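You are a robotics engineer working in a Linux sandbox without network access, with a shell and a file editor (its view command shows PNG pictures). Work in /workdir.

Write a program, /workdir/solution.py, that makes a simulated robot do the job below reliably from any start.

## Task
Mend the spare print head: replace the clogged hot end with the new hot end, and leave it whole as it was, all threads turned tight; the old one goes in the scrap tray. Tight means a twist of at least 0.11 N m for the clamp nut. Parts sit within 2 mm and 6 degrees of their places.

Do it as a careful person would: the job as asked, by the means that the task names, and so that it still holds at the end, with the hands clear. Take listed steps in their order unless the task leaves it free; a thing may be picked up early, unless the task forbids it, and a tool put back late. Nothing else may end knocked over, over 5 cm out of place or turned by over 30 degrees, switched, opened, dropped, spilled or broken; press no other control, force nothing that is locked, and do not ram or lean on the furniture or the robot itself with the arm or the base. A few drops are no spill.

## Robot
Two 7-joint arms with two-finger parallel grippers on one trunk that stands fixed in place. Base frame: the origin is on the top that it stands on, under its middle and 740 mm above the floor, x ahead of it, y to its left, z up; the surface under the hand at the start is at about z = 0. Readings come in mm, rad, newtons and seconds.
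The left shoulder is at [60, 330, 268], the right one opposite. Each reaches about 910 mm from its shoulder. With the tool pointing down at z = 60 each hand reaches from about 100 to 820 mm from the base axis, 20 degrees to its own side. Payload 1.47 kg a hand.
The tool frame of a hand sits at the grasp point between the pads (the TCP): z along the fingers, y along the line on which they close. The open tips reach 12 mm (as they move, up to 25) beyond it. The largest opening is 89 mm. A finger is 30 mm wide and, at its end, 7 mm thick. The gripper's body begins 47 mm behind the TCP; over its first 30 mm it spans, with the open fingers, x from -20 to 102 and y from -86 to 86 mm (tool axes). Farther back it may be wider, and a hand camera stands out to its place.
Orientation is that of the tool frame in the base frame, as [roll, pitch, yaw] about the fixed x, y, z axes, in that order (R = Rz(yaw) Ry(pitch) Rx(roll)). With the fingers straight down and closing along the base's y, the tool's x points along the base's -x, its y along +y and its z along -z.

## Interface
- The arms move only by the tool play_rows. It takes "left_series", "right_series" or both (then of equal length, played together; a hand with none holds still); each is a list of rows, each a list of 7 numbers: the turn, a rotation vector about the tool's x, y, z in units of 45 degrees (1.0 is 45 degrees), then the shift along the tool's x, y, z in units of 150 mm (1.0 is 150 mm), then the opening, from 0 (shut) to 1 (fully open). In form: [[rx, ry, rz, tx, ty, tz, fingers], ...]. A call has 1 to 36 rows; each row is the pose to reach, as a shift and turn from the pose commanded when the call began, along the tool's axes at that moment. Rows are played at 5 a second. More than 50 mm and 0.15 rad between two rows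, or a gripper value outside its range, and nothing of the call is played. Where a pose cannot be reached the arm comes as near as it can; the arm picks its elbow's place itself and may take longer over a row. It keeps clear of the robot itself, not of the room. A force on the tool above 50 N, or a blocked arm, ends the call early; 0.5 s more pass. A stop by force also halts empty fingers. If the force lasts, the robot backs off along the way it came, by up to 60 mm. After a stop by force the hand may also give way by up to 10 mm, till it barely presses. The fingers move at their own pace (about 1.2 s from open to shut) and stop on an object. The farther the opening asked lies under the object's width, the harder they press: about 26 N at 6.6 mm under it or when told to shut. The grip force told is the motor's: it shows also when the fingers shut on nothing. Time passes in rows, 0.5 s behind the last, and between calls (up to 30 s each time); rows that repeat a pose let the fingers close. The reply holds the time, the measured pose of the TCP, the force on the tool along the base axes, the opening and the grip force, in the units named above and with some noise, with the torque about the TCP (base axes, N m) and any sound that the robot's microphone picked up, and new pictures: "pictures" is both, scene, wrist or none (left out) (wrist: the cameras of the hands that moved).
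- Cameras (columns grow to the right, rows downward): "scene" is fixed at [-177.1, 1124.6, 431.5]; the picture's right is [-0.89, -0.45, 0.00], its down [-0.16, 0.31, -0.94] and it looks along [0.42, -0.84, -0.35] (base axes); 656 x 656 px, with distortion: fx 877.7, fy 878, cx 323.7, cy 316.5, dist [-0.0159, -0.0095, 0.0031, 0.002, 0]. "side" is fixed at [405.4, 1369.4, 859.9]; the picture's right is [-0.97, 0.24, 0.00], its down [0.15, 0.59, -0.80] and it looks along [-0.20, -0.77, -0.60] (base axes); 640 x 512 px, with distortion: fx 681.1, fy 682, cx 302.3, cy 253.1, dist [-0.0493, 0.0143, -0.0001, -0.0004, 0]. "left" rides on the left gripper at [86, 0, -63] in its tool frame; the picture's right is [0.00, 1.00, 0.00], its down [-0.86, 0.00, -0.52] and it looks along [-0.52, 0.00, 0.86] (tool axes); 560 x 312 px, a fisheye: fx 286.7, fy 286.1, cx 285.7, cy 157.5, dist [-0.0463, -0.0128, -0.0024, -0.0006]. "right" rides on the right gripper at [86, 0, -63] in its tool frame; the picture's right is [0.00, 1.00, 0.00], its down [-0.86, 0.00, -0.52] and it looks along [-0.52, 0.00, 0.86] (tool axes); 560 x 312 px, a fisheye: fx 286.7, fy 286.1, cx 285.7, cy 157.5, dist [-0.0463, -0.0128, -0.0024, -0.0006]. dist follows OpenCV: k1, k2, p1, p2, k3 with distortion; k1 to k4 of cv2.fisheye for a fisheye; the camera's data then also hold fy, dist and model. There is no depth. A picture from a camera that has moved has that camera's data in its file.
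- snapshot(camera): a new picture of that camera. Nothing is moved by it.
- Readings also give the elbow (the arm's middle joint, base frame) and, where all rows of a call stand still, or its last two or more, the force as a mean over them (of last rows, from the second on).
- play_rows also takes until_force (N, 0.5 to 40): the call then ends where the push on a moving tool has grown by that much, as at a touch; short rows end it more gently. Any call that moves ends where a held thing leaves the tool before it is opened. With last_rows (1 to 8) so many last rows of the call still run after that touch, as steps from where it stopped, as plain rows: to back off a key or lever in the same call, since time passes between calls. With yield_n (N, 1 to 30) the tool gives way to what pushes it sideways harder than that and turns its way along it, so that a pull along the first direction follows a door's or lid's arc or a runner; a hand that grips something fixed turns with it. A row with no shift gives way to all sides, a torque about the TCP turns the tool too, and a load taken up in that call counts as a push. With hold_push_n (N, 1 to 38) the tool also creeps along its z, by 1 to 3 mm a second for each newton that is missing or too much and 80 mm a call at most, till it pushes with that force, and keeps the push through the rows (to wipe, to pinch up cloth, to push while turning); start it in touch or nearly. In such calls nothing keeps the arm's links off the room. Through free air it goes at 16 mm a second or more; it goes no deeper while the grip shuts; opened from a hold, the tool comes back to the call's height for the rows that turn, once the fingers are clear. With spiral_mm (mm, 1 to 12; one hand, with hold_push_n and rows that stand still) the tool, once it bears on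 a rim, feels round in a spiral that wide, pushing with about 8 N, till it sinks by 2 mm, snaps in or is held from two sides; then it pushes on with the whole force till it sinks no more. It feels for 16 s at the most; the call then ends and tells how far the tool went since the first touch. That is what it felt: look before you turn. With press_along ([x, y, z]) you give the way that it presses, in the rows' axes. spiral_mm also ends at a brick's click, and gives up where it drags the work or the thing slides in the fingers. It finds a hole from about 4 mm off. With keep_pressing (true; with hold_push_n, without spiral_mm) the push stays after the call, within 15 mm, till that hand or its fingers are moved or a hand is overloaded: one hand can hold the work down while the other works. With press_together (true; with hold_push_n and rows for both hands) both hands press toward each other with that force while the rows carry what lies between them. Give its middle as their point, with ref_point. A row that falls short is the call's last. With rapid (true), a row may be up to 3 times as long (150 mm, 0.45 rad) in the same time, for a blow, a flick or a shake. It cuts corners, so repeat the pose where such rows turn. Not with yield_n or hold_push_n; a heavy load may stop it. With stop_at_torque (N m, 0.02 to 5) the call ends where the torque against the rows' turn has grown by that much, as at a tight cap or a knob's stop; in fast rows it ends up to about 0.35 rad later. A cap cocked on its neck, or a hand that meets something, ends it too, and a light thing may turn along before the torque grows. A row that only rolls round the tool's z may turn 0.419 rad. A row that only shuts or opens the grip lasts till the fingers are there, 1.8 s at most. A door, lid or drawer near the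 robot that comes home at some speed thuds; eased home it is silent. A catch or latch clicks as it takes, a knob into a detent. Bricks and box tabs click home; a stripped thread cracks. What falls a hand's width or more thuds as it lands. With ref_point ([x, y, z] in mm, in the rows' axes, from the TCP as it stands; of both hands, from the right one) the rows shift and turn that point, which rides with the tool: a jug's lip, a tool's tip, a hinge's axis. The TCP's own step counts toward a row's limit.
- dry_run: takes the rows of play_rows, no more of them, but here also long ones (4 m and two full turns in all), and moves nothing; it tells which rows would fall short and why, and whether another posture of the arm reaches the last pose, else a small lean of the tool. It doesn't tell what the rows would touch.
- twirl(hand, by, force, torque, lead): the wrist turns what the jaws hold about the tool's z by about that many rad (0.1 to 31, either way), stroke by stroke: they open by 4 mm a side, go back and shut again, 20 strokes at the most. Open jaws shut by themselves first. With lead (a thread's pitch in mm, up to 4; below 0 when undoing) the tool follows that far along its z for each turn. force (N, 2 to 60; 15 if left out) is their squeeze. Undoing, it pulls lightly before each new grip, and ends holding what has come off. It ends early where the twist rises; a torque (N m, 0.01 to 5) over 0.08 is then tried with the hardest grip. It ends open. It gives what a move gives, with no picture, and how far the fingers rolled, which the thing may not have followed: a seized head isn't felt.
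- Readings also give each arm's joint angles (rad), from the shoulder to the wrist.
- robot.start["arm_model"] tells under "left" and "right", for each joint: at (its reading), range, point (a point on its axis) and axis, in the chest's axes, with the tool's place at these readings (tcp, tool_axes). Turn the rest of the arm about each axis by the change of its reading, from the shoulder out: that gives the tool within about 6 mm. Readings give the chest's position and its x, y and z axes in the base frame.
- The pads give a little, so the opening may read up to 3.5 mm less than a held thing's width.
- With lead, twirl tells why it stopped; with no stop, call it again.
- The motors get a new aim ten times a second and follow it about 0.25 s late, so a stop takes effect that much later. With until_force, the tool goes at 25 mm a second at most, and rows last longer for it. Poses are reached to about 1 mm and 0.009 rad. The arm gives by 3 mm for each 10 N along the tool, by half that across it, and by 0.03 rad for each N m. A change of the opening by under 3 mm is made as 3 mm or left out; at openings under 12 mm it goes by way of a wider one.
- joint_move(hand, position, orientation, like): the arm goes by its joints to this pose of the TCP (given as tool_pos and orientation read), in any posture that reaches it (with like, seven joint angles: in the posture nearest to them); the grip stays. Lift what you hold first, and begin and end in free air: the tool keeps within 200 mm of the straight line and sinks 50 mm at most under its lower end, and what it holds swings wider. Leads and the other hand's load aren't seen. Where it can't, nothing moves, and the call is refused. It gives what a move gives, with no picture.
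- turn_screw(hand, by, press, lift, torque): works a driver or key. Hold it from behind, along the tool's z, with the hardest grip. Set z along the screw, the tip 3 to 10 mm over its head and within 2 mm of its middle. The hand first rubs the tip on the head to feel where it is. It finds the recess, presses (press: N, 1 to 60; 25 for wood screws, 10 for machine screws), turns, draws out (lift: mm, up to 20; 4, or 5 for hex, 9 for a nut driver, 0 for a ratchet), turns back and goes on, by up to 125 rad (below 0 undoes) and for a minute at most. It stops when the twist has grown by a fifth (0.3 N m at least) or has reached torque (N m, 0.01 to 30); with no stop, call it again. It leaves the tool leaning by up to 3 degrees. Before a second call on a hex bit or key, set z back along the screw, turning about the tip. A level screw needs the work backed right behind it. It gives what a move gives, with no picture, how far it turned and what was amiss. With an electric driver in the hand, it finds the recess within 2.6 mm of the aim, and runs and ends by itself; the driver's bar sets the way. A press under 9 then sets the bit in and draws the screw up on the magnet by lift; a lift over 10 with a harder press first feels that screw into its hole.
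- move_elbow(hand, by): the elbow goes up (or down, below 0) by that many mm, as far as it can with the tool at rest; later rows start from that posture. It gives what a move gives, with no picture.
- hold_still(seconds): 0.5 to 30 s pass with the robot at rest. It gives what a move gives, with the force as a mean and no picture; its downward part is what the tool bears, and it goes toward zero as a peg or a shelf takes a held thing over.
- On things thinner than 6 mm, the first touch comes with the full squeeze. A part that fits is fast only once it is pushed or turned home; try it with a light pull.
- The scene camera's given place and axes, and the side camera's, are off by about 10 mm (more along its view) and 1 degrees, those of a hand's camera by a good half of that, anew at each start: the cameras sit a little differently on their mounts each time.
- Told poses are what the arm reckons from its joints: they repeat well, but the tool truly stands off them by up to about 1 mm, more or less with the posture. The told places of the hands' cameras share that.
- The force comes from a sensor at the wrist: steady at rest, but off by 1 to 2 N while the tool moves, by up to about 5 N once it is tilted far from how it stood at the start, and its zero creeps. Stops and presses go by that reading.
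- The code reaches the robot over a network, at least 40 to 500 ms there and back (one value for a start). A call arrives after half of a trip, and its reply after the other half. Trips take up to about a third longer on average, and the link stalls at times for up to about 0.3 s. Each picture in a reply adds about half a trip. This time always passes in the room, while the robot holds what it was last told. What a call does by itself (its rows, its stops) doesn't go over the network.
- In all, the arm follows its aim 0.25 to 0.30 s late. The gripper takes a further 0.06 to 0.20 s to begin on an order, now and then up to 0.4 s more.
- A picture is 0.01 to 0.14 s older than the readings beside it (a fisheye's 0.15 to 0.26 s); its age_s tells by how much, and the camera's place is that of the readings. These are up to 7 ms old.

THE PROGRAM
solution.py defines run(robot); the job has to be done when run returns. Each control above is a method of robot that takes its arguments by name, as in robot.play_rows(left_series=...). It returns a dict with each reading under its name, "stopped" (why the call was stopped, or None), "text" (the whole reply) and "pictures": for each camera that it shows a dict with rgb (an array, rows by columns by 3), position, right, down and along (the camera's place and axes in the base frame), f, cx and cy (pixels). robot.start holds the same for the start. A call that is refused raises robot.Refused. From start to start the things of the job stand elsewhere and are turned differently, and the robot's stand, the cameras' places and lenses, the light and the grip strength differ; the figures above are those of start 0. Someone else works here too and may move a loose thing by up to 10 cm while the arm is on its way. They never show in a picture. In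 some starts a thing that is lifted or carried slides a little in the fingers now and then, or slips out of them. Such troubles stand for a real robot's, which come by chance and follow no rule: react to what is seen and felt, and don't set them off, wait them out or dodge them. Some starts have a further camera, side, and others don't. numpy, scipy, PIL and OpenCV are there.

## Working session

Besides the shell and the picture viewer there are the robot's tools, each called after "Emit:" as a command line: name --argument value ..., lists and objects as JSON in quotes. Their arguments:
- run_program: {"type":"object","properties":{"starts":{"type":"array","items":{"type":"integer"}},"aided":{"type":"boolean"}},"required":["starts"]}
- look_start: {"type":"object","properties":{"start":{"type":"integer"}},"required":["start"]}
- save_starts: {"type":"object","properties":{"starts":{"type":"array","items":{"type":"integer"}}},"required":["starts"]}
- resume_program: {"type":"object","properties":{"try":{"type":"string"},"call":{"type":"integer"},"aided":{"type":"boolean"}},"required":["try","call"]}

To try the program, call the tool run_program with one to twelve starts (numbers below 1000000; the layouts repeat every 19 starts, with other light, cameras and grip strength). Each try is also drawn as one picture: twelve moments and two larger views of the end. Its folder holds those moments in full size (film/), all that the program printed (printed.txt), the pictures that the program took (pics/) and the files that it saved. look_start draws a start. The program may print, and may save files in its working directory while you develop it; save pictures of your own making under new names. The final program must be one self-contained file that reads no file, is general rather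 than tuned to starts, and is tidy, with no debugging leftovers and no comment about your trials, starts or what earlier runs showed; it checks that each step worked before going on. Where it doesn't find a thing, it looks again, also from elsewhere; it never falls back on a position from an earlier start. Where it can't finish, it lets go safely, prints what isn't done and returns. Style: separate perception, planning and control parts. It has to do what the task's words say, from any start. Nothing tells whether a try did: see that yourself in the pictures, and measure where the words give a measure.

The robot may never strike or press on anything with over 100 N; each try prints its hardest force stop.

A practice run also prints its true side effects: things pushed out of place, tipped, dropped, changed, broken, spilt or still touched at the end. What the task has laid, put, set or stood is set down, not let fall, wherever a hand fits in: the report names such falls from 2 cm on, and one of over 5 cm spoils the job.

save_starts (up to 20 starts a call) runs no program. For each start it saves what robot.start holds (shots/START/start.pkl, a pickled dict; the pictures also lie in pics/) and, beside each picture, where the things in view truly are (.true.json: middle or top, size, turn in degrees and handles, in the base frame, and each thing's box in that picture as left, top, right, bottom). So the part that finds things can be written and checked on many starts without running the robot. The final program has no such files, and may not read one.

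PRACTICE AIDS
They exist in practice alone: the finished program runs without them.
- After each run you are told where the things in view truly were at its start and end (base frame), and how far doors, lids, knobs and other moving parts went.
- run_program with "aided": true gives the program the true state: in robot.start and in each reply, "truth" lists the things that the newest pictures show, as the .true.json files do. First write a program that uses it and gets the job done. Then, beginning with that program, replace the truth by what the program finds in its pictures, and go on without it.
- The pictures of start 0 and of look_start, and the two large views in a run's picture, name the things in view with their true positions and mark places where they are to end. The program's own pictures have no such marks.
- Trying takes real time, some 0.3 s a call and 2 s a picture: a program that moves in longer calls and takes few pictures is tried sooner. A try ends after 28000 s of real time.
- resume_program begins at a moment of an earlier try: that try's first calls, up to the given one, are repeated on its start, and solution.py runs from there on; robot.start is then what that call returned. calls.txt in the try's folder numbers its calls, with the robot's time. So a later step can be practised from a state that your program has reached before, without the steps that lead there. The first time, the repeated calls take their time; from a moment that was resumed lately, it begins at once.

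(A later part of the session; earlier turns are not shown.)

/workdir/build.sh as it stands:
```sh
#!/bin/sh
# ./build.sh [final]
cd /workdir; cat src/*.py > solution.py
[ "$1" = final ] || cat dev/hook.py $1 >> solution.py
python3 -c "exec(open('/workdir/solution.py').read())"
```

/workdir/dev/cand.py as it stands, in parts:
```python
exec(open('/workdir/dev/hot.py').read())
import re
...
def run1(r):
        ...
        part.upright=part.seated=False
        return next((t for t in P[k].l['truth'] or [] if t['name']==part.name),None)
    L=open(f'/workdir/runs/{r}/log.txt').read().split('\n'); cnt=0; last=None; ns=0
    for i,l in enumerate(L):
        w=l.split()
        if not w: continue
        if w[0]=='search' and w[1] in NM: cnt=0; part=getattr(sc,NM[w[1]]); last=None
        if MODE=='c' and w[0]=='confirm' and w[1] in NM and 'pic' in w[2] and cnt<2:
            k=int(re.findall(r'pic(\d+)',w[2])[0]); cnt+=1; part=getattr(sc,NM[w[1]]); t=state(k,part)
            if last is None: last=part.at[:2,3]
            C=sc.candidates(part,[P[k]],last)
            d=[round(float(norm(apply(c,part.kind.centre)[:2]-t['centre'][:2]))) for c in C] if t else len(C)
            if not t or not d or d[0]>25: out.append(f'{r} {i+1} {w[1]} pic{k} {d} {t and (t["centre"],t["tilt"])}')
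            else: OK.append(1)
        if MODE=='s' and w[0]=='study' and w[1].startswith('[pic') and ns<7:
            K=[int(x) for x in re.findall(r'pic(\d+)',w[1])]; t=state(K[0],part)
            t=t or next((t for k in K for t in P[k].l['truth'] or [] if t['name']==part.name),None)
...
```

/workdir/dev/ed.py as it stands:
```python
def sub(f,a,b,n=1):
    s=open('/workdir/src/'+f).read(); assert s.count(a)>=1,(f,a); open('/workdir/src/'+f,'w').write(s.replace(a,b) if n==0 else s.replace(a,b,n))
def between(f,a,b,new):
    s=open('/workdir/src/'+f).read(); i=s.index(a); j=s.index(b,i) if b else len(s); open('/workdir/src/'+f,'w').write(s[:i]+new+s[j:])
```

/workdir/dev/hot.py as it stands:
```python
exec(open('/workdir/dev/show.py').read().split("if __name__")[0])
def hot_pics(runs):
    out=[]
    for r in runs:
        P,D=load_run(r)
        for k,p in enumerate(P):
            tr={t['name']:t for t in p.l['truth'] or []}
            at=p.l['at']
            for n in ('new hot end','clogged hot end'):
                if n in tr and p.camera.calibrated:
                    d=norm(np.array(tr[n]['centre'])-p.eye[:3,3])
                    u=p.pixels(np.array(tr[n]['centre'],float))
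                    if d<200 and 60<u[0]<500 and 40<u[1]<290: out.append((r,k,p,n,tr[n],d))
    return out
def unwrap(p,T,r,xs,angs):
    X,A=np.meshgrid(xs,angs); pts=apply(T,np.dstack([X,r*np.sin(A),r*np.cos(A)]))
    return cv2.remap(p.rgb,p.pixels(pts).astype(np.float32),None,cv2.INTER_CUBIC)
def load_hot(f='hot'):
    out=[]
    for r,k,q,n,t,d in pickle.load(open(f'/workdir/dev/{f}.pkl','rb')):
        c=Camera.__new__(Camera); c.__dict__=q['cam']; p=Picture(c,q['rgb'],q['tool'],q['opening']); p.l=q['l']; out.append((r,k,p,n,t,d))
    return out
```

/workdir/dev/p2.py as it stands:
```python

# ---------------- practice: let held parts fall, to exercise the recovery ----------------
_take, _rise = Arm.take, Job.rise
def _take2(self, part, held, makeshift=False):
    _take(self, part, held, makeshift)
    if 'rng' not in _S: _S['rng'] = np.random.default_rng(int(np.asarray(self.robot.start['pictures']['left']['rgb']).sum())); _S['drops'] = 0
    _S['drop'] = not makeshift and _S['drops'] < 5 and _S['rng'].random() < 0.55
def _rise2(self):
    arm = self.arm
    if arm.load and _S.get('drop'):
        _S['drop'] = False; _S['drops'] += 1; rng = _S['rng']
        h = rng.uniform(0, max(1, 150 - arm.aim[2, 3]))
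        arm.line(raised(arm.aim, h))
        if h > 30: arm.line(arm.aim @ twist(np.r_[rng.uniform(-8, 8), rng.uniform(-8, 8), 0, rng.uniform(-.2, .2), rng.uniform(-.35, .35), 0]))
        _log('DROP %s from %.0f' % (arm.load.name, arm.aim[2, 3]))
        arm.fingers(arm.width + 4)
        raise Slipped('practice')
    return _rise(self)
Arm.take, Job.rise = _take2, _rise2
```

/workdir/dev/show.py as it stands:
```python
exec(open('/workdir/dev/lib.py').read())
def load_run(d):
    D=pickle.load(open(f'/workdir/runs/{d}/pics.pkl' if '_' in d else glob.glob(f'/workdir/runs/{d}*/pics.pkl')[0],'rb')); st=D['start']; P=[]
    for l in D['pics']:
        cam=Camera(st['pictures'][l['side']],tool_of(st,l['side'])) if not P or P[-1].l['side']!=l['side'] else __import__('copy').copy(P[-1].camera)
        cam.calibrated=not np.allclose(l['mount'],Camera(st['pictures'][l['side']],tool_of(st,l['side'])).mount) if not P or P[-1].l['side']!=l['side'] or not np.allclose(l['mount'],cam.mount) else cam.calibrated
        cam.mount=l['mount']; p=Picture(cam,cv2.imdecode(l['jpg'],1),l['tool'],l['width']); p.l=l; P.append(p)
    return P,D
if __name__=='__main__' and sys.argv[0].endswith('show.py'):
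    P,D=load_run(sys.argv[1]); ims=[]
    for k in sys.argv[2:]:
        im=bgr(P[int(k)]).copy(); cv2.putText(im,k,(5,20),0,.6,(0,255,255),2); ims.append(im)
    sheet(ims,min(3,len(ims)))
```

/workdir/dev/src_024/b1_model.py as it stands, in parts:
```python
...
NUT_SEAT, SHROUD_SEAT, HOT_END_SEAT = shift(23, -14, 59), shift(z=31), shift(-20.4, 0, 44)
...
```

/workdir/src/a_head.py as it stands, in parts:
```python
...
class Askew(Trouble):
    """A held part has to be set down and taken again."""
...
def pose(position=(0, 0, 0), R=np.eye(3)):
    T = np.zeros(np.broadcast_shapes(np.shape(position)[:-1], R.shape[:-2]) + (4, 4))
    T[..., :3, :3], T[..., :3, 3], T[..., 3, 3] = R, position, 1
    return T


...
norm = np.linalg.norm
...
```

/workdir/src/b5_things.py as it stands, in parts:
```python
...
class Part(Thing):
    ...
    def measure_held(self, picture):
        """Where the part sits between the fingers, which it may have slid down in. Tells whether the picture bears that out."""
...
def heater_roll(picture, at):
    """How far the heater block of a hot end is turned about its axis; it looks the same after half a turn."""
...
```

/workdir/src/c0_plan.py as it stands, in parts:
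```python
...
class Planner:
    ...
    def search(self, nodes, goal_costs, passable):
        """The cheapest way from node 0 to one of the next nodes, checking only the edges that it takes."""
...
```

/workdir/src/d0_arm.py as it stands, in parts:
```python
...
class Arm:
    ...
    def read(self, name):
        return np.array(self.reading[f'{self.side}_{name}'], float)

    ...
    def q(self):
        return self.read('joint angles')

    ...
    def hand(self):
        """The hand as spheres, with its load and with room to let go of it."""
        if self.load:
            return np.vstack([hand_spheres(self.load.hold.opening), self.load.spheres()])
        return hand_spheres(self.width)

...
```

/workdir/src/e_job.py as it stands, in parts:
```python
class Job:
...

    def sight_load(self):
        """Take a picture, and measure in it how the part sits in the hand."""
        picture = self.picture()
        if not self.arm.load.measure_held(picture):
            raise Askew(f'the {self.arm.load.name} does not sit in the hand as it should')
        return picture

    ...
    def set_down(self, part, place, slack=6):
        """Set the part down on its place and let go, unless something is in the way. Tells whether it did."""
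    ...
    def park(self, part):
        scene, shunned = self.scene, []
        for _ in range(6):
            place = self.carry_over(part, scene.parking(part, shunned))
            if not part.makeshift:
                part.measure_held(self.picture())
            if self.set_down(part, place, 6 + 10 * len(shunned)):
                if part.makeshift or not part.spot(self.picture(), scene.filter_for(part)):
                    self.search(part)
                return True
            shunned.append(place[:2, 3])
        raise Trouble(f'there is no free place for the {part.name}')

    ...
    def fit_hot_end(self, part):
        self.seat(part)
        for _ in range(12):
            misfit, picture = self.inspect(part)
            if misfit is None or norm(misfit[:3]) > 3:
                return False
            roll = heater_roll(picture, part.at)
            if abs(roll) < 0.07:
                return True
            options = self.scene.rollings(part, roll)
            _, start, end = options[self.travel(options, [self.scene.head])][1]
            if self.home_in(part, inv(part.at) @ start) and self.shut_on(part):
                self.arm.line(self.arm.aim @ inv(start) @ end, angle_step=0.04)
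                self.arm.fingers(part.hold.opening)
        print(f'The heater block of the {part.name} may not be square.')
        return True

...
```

View /workdir/v/a.png

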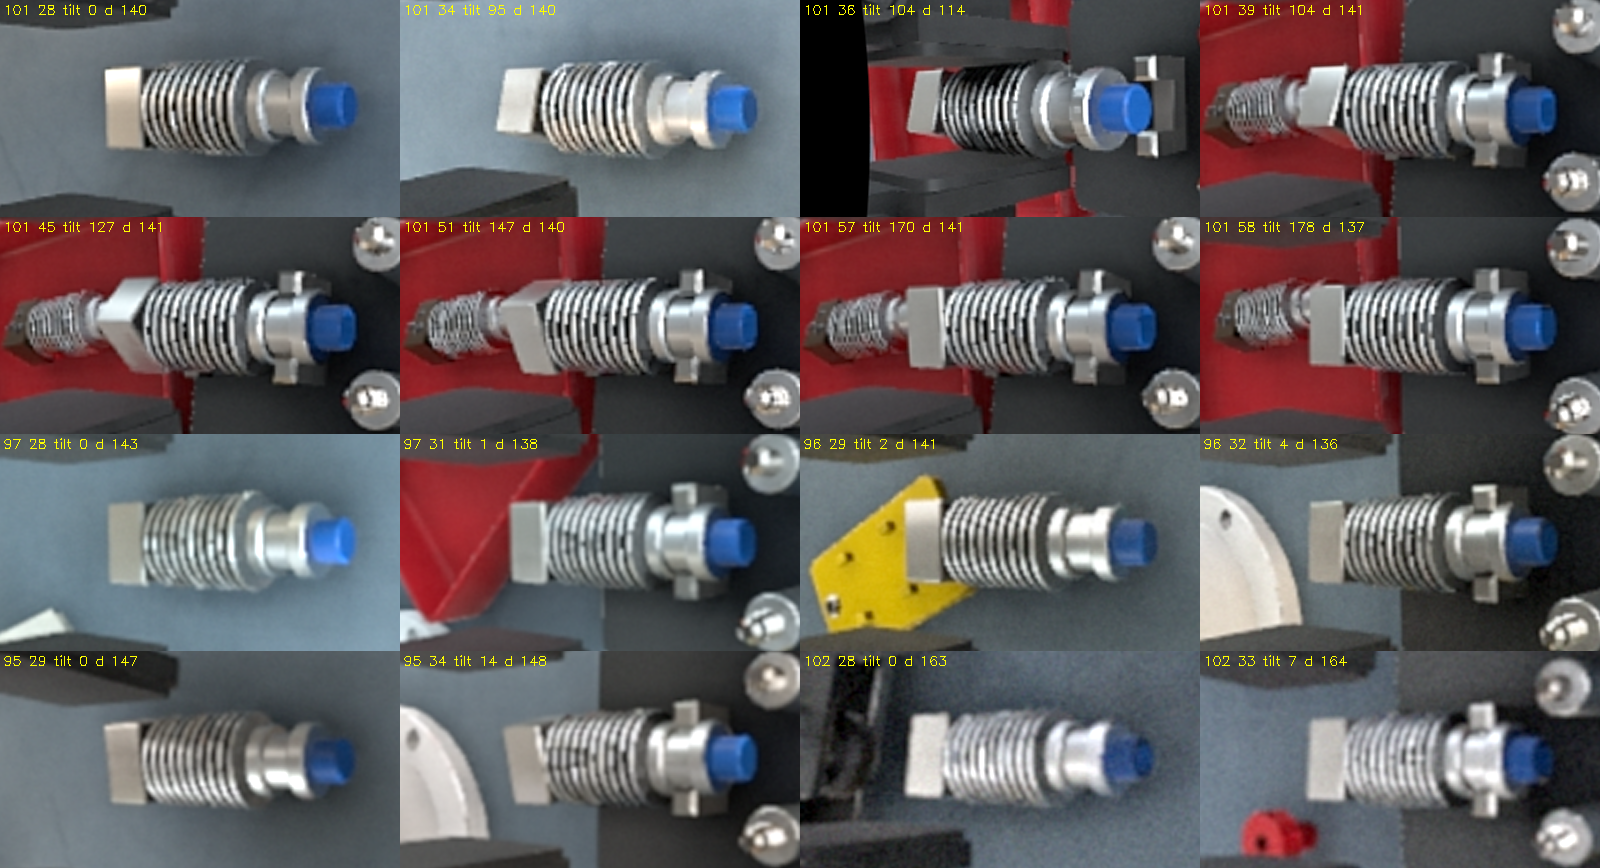

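```bash
cd /workdir; cat > dev/fin.py <<'E'
import pickle,glob,sys,re
for d in sorted(sum((glob.glob(f'/workdir/runs/{a}*/pics.pkl') for a in sys.argv[1:]),[])):
    D=pickle.load(open(d,'rb')); last={}
    for p in D['pics']:
        for t in p['truth'] or []: last[t['name']]=t
    L=open(d.replace('pics.pkl','log.txt')).read().split('\n')
    mz=[re.search(r'Mz (\S+)',l).group(1)+('*' if 'stopped in' in l else '') for l in L if "'stop_': 0.1" in l][-3:]
    print(d.split('/')[-2],*[(n.split()[0],last[n]['centre'][2],last[n]['tilt']) for n in ('new hot end','fan shroud','clamp nut') if n in last],mz)
E
python3 dev/fin.py 026 022; sed -n 270,350p runs/026_start110/log.txt | cut -c1-200
```

```text
022_start39 ('new', 44.0, 0) ('fan', 19.0, 0) ('clamp', 11.0, 0) []
022_start41 ('new', 44.0, 1) ('fan', 50.0, 0) ('clamp', 70.0, 0) ['-0.01', '-0.04*', '-0.14*']
022_start42 ('new', 44.0, 1) ('fan', 19.0, 180) ('clamp', 9.0, 69) []
022_start44 ('new', 44.0, 2) ('fan', 50.0, 0) ('clamp', 70.0, 0) ['0.04', '-0.05*', '-0.10*']
022_start48 ('new', 44.0, 0) ('fan', 50.0, 0) ('clamp', 70.0, 0) ['0.02', '-0.02*', '-0.12*']
022_start49 ('new', 44.0, 0) ('fan', 50.0, 0) ('clamp', 70.0, 0) ['-0.04', '-0.07*', '-0.11*']
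022_start50 ('new', 11.0, 7) ('fan', 19.0, 0) ('clamp', 11.0, 0) []
022_start51 ('new', 44.0, 0) ('fan', 50.0, 0) ('clamp', 70.0, 0) ['0.00', '0.09*', '-0.04*']
022_start52 ('new', 44.0, 0) ('fan', 50.0, 0) ('clamp', 70.0, 0) ['0.04', '-0.05*', '0.04*']
022_start54 ('new', 44.0, 5) ('fan', 50.0, 0) ('clamp', 70.0, 0) ['-0.02', '-0.08*', '-0.12*']
022_start55 ('new', 44.0, 0) ('fan', 50.0, 0) ('clamp', 70.0, 0) ['0.00', '-0.11*', '-0.13*']
022_start56 ('new', 44.0, 2) ('fan', 50.0, 0) ('clamp', 70.0, 0) ['0.00', '-0.09*', '-0.17*']
026_start100 ('new', 44.0, 1) ('fan', 50.0, 0) ('clamp', 70.0, 0) ['0.01', '-0.11*', '-0.05*']
026_start101 ('new', 44.0, 178) ('fan', 50.0, 0) ('clamp', 70.0, 0) ['0.03', '-0.08*', '-0.11*']
026_start102 ('new', 44.0, 1) ('fan', 50.0, 0) ('clamp', 70.0, 0) ['0.04', '-0.09*', '-0.13*']
026_start103 ('new', 44.0, 0) ('fan', 50.0, 0) ('clamp', 70.0, 0) ['0.01', '-0.10*', '-0.05*']
026_start104 ('new', 44.0, 1) ('fan', 50.0, 0) ('clamp', 70.0, 0) ['0.00', '-0.09*', '-0.16*']
026_start110 ('new', 44.0, 4) ('fan', 50.0, 0) ('clamp', 70.0, 0) ['0.02', '0.08*', '-0.08*']
026_start113 ('new', 44.0, 0) ('fan', 50.0, 0) ('clamp', 70.0, 0) ['0.03', '-0.10*', '-0.08*']
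026_start95 ('new', 44.0, 1) ('fan', 50.0, 0) ('clamp', 70.0, 0) ['0.02', '-0.09*', '-0.14*']
026_start96 ('new', 44.0, 4) ('fan', 50.0, 0) ('clamp', 70.0, 0) ['-0.01', '-0.04*', '-0.14*']
026_start97 ('new', 44.0, 1) ('fan', 50.0, 0) ('clamp', 70.0, 0) ['0.02', '-0.15*', '-0.20*']
026_start98 ('new', 44.0, 0) ('fan', 50.0, 0) ('clamp', 70.0, 0) ['0.00', '0.10*', '-0.17*']
026_start99 ('new', 44.0, 1) ('fan', 50.0, 0) ('clamp', 70.0, 0) ['0.04', '-0.06*', '-0.15*']
   spot pic39  -> S (263.63 187.50 0.00 | 0.0 0.0 135.0) sup 0.80
   #284 t502 p4 {'until': 8}[273.6, 177.9, 72.2] yaw 135 w 58.3 F [-0.5, 0.1, 0.4] Mz 0.01 q [-1.7, -1.1, 2.5, 0.9, -2.5, -1.3, 1.6]  err [0.1, 0.3, 0.2]
   spot pic40  -> S (263.45 187.47 0.00 | 0.0 0.0 135.1) sup 0.82
   #287 t505 p2 {'until': 8}[273.1, 177.9, 49.1] yaw 135 w 58.3 F [-0.4, 0.2, 0.6] Mz 0.00 q [-1.7, -1.1, 2.5, 1.0, -2.5, -1.2, 1.6]  err [-0.3, 0.3, 0.1]
   #288 t508 p9 {'until': 5}[273.5, 178.1, 37.2] yaw 135 w 58.3 F [-0.4, 0.2, 0.6] Mz 0.01 q [-1.7, -1.2, 2.5, 1.0, -2.5, -1.2, 1.6]  err [0.1, 0.5, 0.2]
  shut_on fan_shroud -> True 
   #289 t509 p2 [273.4, 178.1, 37.2] yaw 135 w 43.9 F [-0.1, 0.0, 0.7] Mz 0.00 q [-1.7, -1.2, 2.5, 1.0, -2.5, -1.2, 1.6]  err [0.0, 0.5, 0.2]
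  #290 t512 p8 {'until': 15}[273.7, 177.8, 56.6] yaw 135 w 40.1 F [-0.3, 0.1, 0.0] Mz 0.01 q [-1.7, -1.1, 2.4, 0.9, -2.5, -1.2, 1.6]  err [0.3, 0.2, -0.4]
  #291 t514 p5 [273.6, 177.3, 140.2] yaw 135 w 40.1 F [0.0, 0.2, -0.1] Mz 0.02 q [-1.7, -1.1, 2.4, 0.8, -2.5, -1.4, 1.7]  err [0.2, -0.3, 0.2]
 fit_shroud fan_shroud !! Askew('the fan shroud does not sit in the hand as it should')
  seat fan_shroud !! Askew('the fan shroud does not sit in the hand as it should')
   carry_over fan_shroud [[0,(120.09 79.81 31.00 | -0.0 0.0 -179.9)]] [print_head] -> (120.09 79.81 31.00 | -0.0 0.0 -179.9) 
    travel [[0,[(134.09 79.83 140.00 | 180.0 0.0 -179.9),(134.09 79.83 68.00 | 180.0 0.0 -179.9)]]] [print_head] -> 0 q [-1.12, -0.55, 2.26, 1.78, -2.66, -1.05, 0.96]
   measure_held pic41 -> True [-6.07, 0.15, -11.54, -0.04, 14.41, 0.27] sup 0.16
   insert fan_shroud (0.00 0.00 31.00 | 0.0 0.0 0.0) !! Askew('the fan shroud does not sit in the hand as it should')
    #296 t520 p5 [139.5, 80.0, 104.0] yaw 180 w 40.1 F [-0.3, 0.3, 0.5] Mz 0.02 q [-1.4, -0.6, 2.4, 1.8, -2.4, -1.1, 0.7]  err [-0.4, 0.0, -0.0]
    measure_held pic42 -> True [-5.53, 0.17, -12.3, -0.04, 13.07, 0.26] sup 0.15
    sight_head pic42 -> (120.71 79.54 0.04 | -0.0 -0.0 -179.9) 
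    lower (140.11 79.71 77.15 | -179.9 -13.1 179.8) 12 2.50 -> 13.35 
     #299 t523 p2 {'until': 6}[140.3, 80.3, 90.5] yaw 180 w 40.1 F [0.3, 0.5, 3.8] Mz 0.02 q [-1.4, -0.7, 2.4, 1.8, -2.4, -1.1, 0.7]  err [0.2, 0.6, 1.3]
     #300 t525 p26 {'until': 3.5}[140.5, 80.5, 90.5] yaw 180 w 40.1 F [-0.5, 0.1, 1.1] Mz 0.01 q [-1.4, -0.7, 2.4, 1.8, -2.4, -1.1, 0.7] stopped in row 4 (right hand): force err [0.4, 0.8, 15.8]
    slide_in [-1.0, -0.0, 0.0] -> -0.10 
     #301 t527 p10 [141.4, 80.0, 90.6] yaw 180 w 40.1 F [-0.4, 0.2, 1.3] Mz 0.01 q [-1.4, -0.7, 2.4, 1.8, -2.4, -1.1, 0.7]  err [-0.2, 0.3, 0.1]
     #302 t530 p13 [138.6, 80.0, 90.7] yaw 180 w 40.1 F [-0.2, 0.3, 3.2] Mz 0.01 q [-1.4, -0.7, 2.4, 1.8, -2.4, -1.1, 0.7]  err [-0.0, 0.3, 0.9]
     #303 t535 p19 [143.3, 79.8, 90.6] yaw 180 w 40.1 F [-1.2, 0.5, 3.5] Mz 0.02 q [-1.4, -0.7, 2.4, 1.8, -2.4, -1.1, 0.6]  err [0.2, 0.1, 0.7]
     #304 t540 p25 [137.8, 79.8, 90.6] yaw 180 w 40.1 F [-0.2, 0.3, 3.0] Mz 0.02 q [-1.4, -0.7, 2.4, 1.8, -2.4, -1.1, 0.7]  err [0.7, 0.1, 0.8]
    #305 t542 p3 [140.5, 79.8, 105.3] yaw 180 w 40.1 F [-0.3, 0.5, 0.1] Mz 0.02 q [-1.4, -0.7, 2.3, 1.8, -2.4, -1.1, 0.7]  err [0.4, 0.1, 0.1]
    measure_held pic43 -> True [-5.93, 0.17, -11.52, -0.07, 14.13, 0.11] sup 0.19
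    sight_head pic43 -> (120.43 79.87 0.03 | -0.0 -0.0 -179.9) 
    lower (140.10 80.11 76.12 | -179.9 -14.1 180.0) 12 2.50 -> 14.48 
     #308 t545 p2 {'until': 6}[140.8, 80.3, 90.6] yaw 180 w 40.1 F [-0.4, 0.5, 1.3] Mz 0.02 q [-1.4, -0.7, 2.4, 1.8, -2.4, -1.1, 0.6] stopped in row 2 (right hand): force err [0.7, 0.2, 2.5]
    slide_in [-1.0, -0.0, 0.0] -> -0.10 
     #309 t548 p10 [142.3, 80.5, 90.6] yaw 180 w 40.1 F [-1.0, 0.4, 3.6] Mz 0.01 q [-1.4, -0.7, 2.4, 1.8, -2.4, -1.1, 0.6]  err [0.7, 0.4, 0.0]
     #310 t551 p13 [139.1, 80.1, 90.7] yaw 180 w 40.1 F [-0.8, 0.4, 1.4] Mz 0.03 q [-1.4, -0.7, 2.4, 1.8, -2.4, -1.1, 0.6]  err [0.5, 0.1, 0.9]
     #311 t555 p19 [143.8, 80.3, 90.5] yaw 180 w 40.1 F [-1.0, 0.3, 3.7] Mz 0.02 q [-1.4, -0.7, 2.4, 1.8, -2.4, -1.1, 0.6]  err [0.7, 0.2, 0.6]
     #312 t561 p25 [138.0, 80.2, 90.7] yaw 180 w 40.1 F [-0.7, -0.2, 3.5] Mz 0.01 q [-1.4, -0.7, 2.3, 1.8, -2.4, -1.1, 0.6]  err [0.9, 0.2, 1.0]
    #313 t562 p3 [140.5, 80.3, 103.5] yaw 180 w 40.1 F [-0.5, 0.7, 0.4] Mz 0.03 q [-1.4, -0.7, 2.3, 1.8, -2.4, -1.1, 0.6]  err [0.4, 0.2, -0.6]
    measure_held pic44 -> True [-5.71, 0.07, -12.06, 0.04, 13.51, 0.3] sup 0.16
    sight_head pic44 -> (120.41 79.62 -0.07 | -0.0 -0.0 -180.0) 
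    lower (139.93 78.80 76.69 | 180.0 -13.5 179.7) 12 2.50 -> 13.81 
     #316 t565 p2 {'until': 6}[140.0, 78.9, 90.4] yaw 180 w 40.1 F [-0.8, -0.2, 4.0] Mz 0.01 q [-1.4, -0.7, 2.3, 1.8, -2.4, -1.1, 0.6]  err [0.1, 0.1, 1.7]
     #317 t567 p26 {'until': 3.5}[139.7, 78.7, 90.5] yaw 180 w 40.1 F [-0.3, 0.3, 1.6] Mz 0.02 q [-1.3, -0.7, 2.3, 1.8, -2.3, -1.1, 0.6] stopped in row 4 (right hand): force err [-0.2, -0.1, 16.3]
    slide_in [-1.0, -0.0, 0.0] -> 0.20 
     #318 t569 p10 [141.1, 79.2, 90.5] yaw 180 w 40.1 F [-0.8, 1.2, 3.4] Mz 0.02 q [-1.4, -0.7, 2.3, 1.8, -2.3, -1.1, 0.6]  err [-0.3, 0.4, 0.0]
     #319 t572 p13 [139.4, 79.0, 90.4] yaw 180 w 40.1 F [-0.4, 0.4, 3.3] Mz 0.03 q [-1.3, -0.7, 2.3, 1.8, -2.3, -1.1, 0.6]  err [1.0, 0.2, 0.7]
     #320 t577 p19 [143.4, 78.6, 90.3] yaw 180 w 40.1 F [-0.6, 0.4, 1.4] Mz 0.03 q [-1.4, -0.7, 2.3, 1.8, -2.3, -1.1, 0.6]  err [0.5, -0.2, 0.7]
     #321 t582 p25 [137.2, 78.4, 90.3] yaw 180 w 40.1 F [-0.3, 0.4, 0.8] Mz 0.02 q [-1.3, -0.7, 2.3, 1.8, -2.3, -1.1, 0.6]  err [0.3, -0.4, 0.8]
    #322 t584 p3 [140.6, 78.9, 105.2] yaw 180 w 40.1 F [-0.5, 0.1, 0.2] Mz 0.01 q [-1.3, -0.7, 2.3, 1.8, -2.4, -1.1, 0.6]  err [0.7, 0.1, 0.5]
    measure_held pic45 -> True [-5.35, 0.14, -12.68, -0.09, 12.34, 0.15] sup 0.18
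    sight_head pic45 -> (120.24 79.72 -0.01 | -0.0 -0.0 180.0) 
    lower (139.31 80.70 77.67 | -179.9 -12.3 179.8) 12 2.50 -> 12.63 
     #325 t587 p2 {'until': 6}[140.2, 80.5, 90.4] yaw 180 w 40.1 F [-0.3, 0.4, 0.7] Mz 0.02 q [-1.3, -0.7, 2.3, 1.8, -2.3, -1.1, 0.6]  err [0.9, -0.2, 0.7]
     #326 t588 p26 {'until': 3.5}[140.3, 80.8, 90.3] yaw 180 w 40.1 F [-0.7, 0.4, 1.1] Mz 0.03 q [-1.3, -0.7, 2.3, 1.8, -2.3, -1.1, 0.6] stopped in row 4 (right hand): force err [1.0, 0.1, 15.1]
    slide_in [-1.0, 0.0, 0.0] -> 0.10 
     #327 t591 p10 [141.6, 80.5, 90.3] yaw 180 w 40.1 F [-0.9, -0.5, 3.8] Mz 0.01 q [-1.3, -0.7, 2.3, 1.8, -2.3, -1.1, 0.6]  err [0.8, -0.2, 0.0]
     #328 t594 p13 [138.5, 80.9, 90.0] yaw 180 w 40.1 F [-0.7, -0.4, 3.6] Mz 0.00 q [-1.3, -0.7, 2.3, 1.8, -2.3, -1.1, 0.6]  err [0.7, 0.2, 0.5]
     #329 t598 p19 [143.2, 81.6, 90.4] yaw 180 w 40.1 F [-1.1, -0.3, 3.5] Mz 0.02 q [-1.3, -0.7, 2.3, 1.8, -2.3, -1.1, 0.6]  err [0.9, 0.9, 1.2]
     #330 t604 p25 [136.7, 81.2, 90.2] yaw 180 w 40.1 F [-0.5, 0.2, 3.1] Mz 0.03 q [-1.3, -0.7, 2.3, 1.8, -2.3, -1.1, 0.6]  err [0.4, 0.5, 0.6]
    #331 t605 p3 [140.0, 81.0, 105.8] yaw 180 w 40.1 F [-0.1, 0.2, -0.2] Mz 0.01 q [-1.3, -0.7, 2.2, 1.8, -2.3, -1.2, 0.6]  err [0.7, 0.3, 0.1]
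    measure_held pic46 -> False [-5.35, 0.14, -12.68, -0.09, 12.34, 0.15] sup 0.19
 park fan_shroud !! Slipped('the fan shroud slipped out of the fingers')
  carry_over fan_shroud [720] -> (264.29 50.00 -0.50 | 0.0 0.0 180.0) 
   travel [720] [] -> 52 q [-1.61, -0.81, 2.15, 1.56, -2.34, -1.38, 0.37]
    #334 t608 p3 [140.1, 81.1, 144.2] yaw 180 w 40.1 F [-0.4, 0.0, 0.2] Mz 0.00 q [-1.2, -0.7, 2.2, 1.8, -2.4, -1.2, 0.7]  err [0.8, 0.4, 0.0]
  set_down fan_shroud (264.29 50.00 -0.50 | 0.0 0.0 180.0) 6 !! Slipped('the fan shroud slipped out of the fingers')
   lower (283.36 50.18 46.18 | -179.9 -12.3 179.8) 9 4 !! Slipped('the fan shroud slipped out of the fingers')
    #337 t618 p5 {'until': 6}[283.8, 49.5, 71.1] yaw 180 w 22.3 F [-0.4, 0.3, 0.6] Mz 0.01 q [-1.6, -0.9, 2.2, 1.6, -2.3, -1.2, 0.3] stopped in row 4 (right hand): the held thing left the tool err [0.
 #338 t620 p2 [283.9, 49.5, 70.8] yaw 180 w 58.3 F [-0.2, 0.2, 0.7] Mz 0.00 q [-1.6, -0.9, 2.2, 1.6, -2.3, -1.2, 0.3]  err [0.1, 0.0, -0.3]
 search fan_shroud -> None 
  travel [24] -> 5 q [-1.61, -0.47, 2.37, 1.56, -2.56, -1.35, 1.16]
   #339 t621 p4 [283.7, 49.5, 140.5] yaw 180 w 58.3 F [-0.1, 0.4, 0.5] Mz 0.02 q [-1.6, -0.8, 2.2, 1.6, -2.3, -1.4, 0.4]  err [-0.1, 0.0, 0.5]
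  confirm fan_shroud [(202.76 64.91 0.00 | 0.0 0.0 -174.3)] -> True 
   study fan_shroud -> True 
    travel [36] -> 5 q [-1.33, -0.63, 2.24, 1.7, -2.6, -1.09, 1.26]
    travel [36] -> 8 q [-1.25, -0.54, 2.36, 1.79, -2.7, -0.99, -0.13]
     #347 t630 p2 [218.7, 73.2, 140.5] yaw 150 w 58.3 F [-0.4, 0.0, 0.2] Mz 0.00 q [-1.3, -0.6, 2.2, 1.7, -2.6, -1.1, 1.3]  err [0.3, 0.0, 0.5]
    travel [36] -> 11 q [-1.4, -0.46, 2.35, 1.9, -2.74, -0.95, -1.86]
     #353 t636 p2 [164.1, 74.3, 140.0] yaw -120 w 58.3 F [-0.3, 0.3, 0.2] Mz 0.01 q [-1.2, -0.5, 2.3, 1.8, -2.7, -1.0, -0.1]  err [0.4, 0.1, 0.0]
    study [pic48,pic49,pic50] (120.09 79.81 -0.00 | -0.0 0.0 -179.9) [[,(120.09 79.81 -0.00 | -0.0 0.0 -179.9)]]  -> True (225.11 69.61 5.20 | 0.4 46.2 -169.1) up 0 seat 0 score 0.72
 pick fan_shroud -> None 
  reach_for fan_shroud -> [(0.00 0.00 0.00 | 0.0 0.0 0.0),(-14.21 0.00 30.35 | 180.0 40.0 180.0)] 
```

```bash
cd /workdir; cat > /tmp/t.py <<'E'
exec(open('/workdir/dev/hot.py').read())
import re
for d in sorted(glob.glob('/workdir/runs/02[256]*/pics.pkl')):
    r=d.split('/')[-2]; L=open(d.replace('pics.pkl','log.txt')).read().split('\n'); out=[]; P=None
    for i,l in enumerate(L):
        if l.strip().startswith('inspect new_end') and 'pic' in l:
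            k=int(re.findall(r'pic(\d+)',l)[0])
            if P is None: P,D=load_run(r)
            h=next(x for x in L[i:] if 'sight_head' in x); v=[float(x) for x in re.findall(r'-?\d+\.\d+',h.split('->')[1])]
            head=pose(v[:3],Rotation.from_euler('xyz',v[3:],degrees=True).as_matrix())
            t=next(t for t in P[k].l['truth'] if t['name']=='new hot end')['tilt']
            out.append('%.1f/%d'%(np.degrees(heater_roll(P[k],head@HOT_END_SEAT)),min(t,180-t)))
    print(r[1:3]+r[8:],*out,end=' | ')
E
python3 /tmp/t.py; grep -h -A3 "shut_on" runs/026*/log.txt | grep -o "^ *#.* w [0-9.]*" | awk '{print $NF}' | sort -n | uniq -c | awk '{printf "%s:%s ",$2,$1}'
```

```text
22t39 -0.2/0 | 22t41 1.9/1 | 22t42 -11.8/12 0.6/1 | 22t44 -2.6/2 | 22t48 -0.0/0 | 22t49 0.1/0 | 22t50 | 22t51 -12.1/11 1.0/0 | 22t52 -4.5/4 -1.4/0 | 22t54 1.4/5 | 22t55 0.5/0 | 22t56 5.6/8 0.1/1 | 25t76 | 25t77 -22.0/22 -0.1/2 | 25t78 13.0/12 -2.5/1 | 25t81 12.6/12 -2.1/2 | 25t84 13.3/15 -0.3/1 | 25t85 | 25t86 | 25t90 11.3/12 0.9/1 | 25t93 5.9/8 2.2/3 | 25t94 | 26t100 0.1/1 | 26t101 75.3/76 63.7/64 51.5/53 42.0/42 30.8/33 20.1/22 12.0/10 -0.9/2 | 26t102 -7.2/7 -0.0/1 | 26t103 0.1/0 | 26t104 13.2/13 -0.1/1 | 26t110 -0.9/1 | 26t113 1.8/0 | 26t95 12.8/14 -0.8/1 | 26t96 -2.8/4 | 26t97 -0.1/1 | 26t98 0.5/0 | 26t99 -0.4/1 | 0.0:3 20.6:31 20.7:224 20.8:30 20.9:93 21.1:138 21.2:105 21.3:179 21.4:15 21.6:12 21.7:5 21.8:18 21.9:17 22.0:21 22.1:15 30.7:1 30.8:8 30.9:1 31.2:2 33.5:8 33.6:2 34.1:1 40.1:2 43.9:16 44.0:24 44.1:36 
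```

```bash
cd /workdir; cat > /tmp/e.py <<'E'
exec(open('/workdir/dev/ed.py').read())
sub('e_job.py','''        picture = self.picture()
        if not self.arm.load.measure_held(picture):
            raise Askew(f'the {self.arm.load.name} does not sit in the hand as it should')''','''        part, picture = self.arm.load, self.picture()
        if abs(self.arm.width - part.hold.width) > 2.5 or not part.measure_held(picture):
            raise Askew(f'the {part.name} does not sit in the hand as it should')''')
sub('e_job.py','''            if self.set_down(part, place, 6 + 10 * len(shunned)):''','''            if self.set_down(part, place, 45 if part.makeshift else 6 + 10 * len(shunned)):''')
sub('e_job.py','''            if not part.makeshift:
                part.measure_held(self.picture())
''','''            part.makeshift = part.makeshift or not self.sits_well(self.picture())
''')
sub('e_job.py','''    def sight_load(self):
        """Take a picture, and measure in it how the part sits in the hand."""
        part, picture = self.arm.load, self.picture()
        if abs(self.arm.width - part.hold.width) > 2.5 or not part.measure_held(picture):
            raise Askew(f'the {part.name} does not sit in the hand as it should')
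        return picture''','''    def sits_well(self, picture):
        """Measure how the part sits in the hand. Tells whether that is about as it was gripped."""
        part = self.arm.load
        return abs(self.arm.width - part.hold.width) < 2.5 and part.measure_held(picture)

    def sight_load(self):
        """Take a picture, making sure in it that the part sits well in the hand."""
        picture = self.picture()
        if not self.sits_well(picture):
            raise Askew(f'the {self.arm.load.name} does not sit in the hand as it should')
        return picture''')
sub('e_job.py','abs(roll) < 0.07','abs(roll) < 0.05')
E
python3 /tmp/e.py; ./build.sh; python3 - <<'E'
import pickle,glob,numpy as np
for d in sorted(glob.glob('/workdir/runs/02*/pics.pkl')):
    D=pickle.load(open(d,'rb')); seen={}; out=[]
    for k,p in enumerate(D['pics']):
        for t in p['truth'] or []:
            if 'centre' not in t: continue
            n=t['name']; c=np.array(t['centre'][:2])
            if n in('scrap tray','leaflet','axle pin','ball bearing','platter','turntable base'):
                L=seen.setdefault(n,[])
                if not any(np.linalg.norm(c-o)<4 for o in L): L.append(c)
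            if n=='new hot end' and k<=next((j for j,q in enumerate(D['pics']) if q['held'] is not None),0)+9:
                L=seen.setdefault(n,[])
                if t['centre'][2]<12 and not any(np.linalg.norm(c-o)<4 for o in L): L.append(c); out.append(k)
    lim={'scrap tray':1,'leaflet':2,'axle pin':3,'ball bearing':4,'platter':1,'turntable base':1,'new hot end':1}
    m={n:[x.tolist() for x in L][:4] for n,L in seen.items() if len(L)>lim[n]}
    if m: print(d.split('/')[-2],m,out)
E
```

```text
022_start42 {'scrap tray': [[230.0, 570.0], [232.0, 585.0]]} [0]
025_start81 {'new hot end': [[133.0, 208.0], [123.0, 208.0]]} [0, 22]
025_start85 {'leaflet': [[453.0, 274.0], [479.0, -480.0], [483.0, 304.0], [571.0, 354.0]]} [0]
025_start94 {'turntable base': [[140.0, 730.0], [144.0, 729.0], [186.0, 754.0], [190.0, 756.0]], 'leaflet': [[-155.0, 3.0], [-128.0, 730.0], [-109.0, 774.0], [-153.0, 746.0]], 'platter': [[90.0, 930.0], [153.0, 964.0], [157.0, 974.0], [177.0, 1042.0]]} [0]
```

```bash
cd /workdir; sed -i "s/_S\['drops'\] < 5 and _S\['rng'\].random() < 0.55/_S['drops'] < 3 and _S['rng'].random() < 0.42/" dev/p2.py; ./build.sh dev/p2.py; rm -rf runs/021_* runs/024_* runs/00*; df -h /workdir | tail -1
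```

```text
/dev/vda        252G  3.0G   79G   4% /
```

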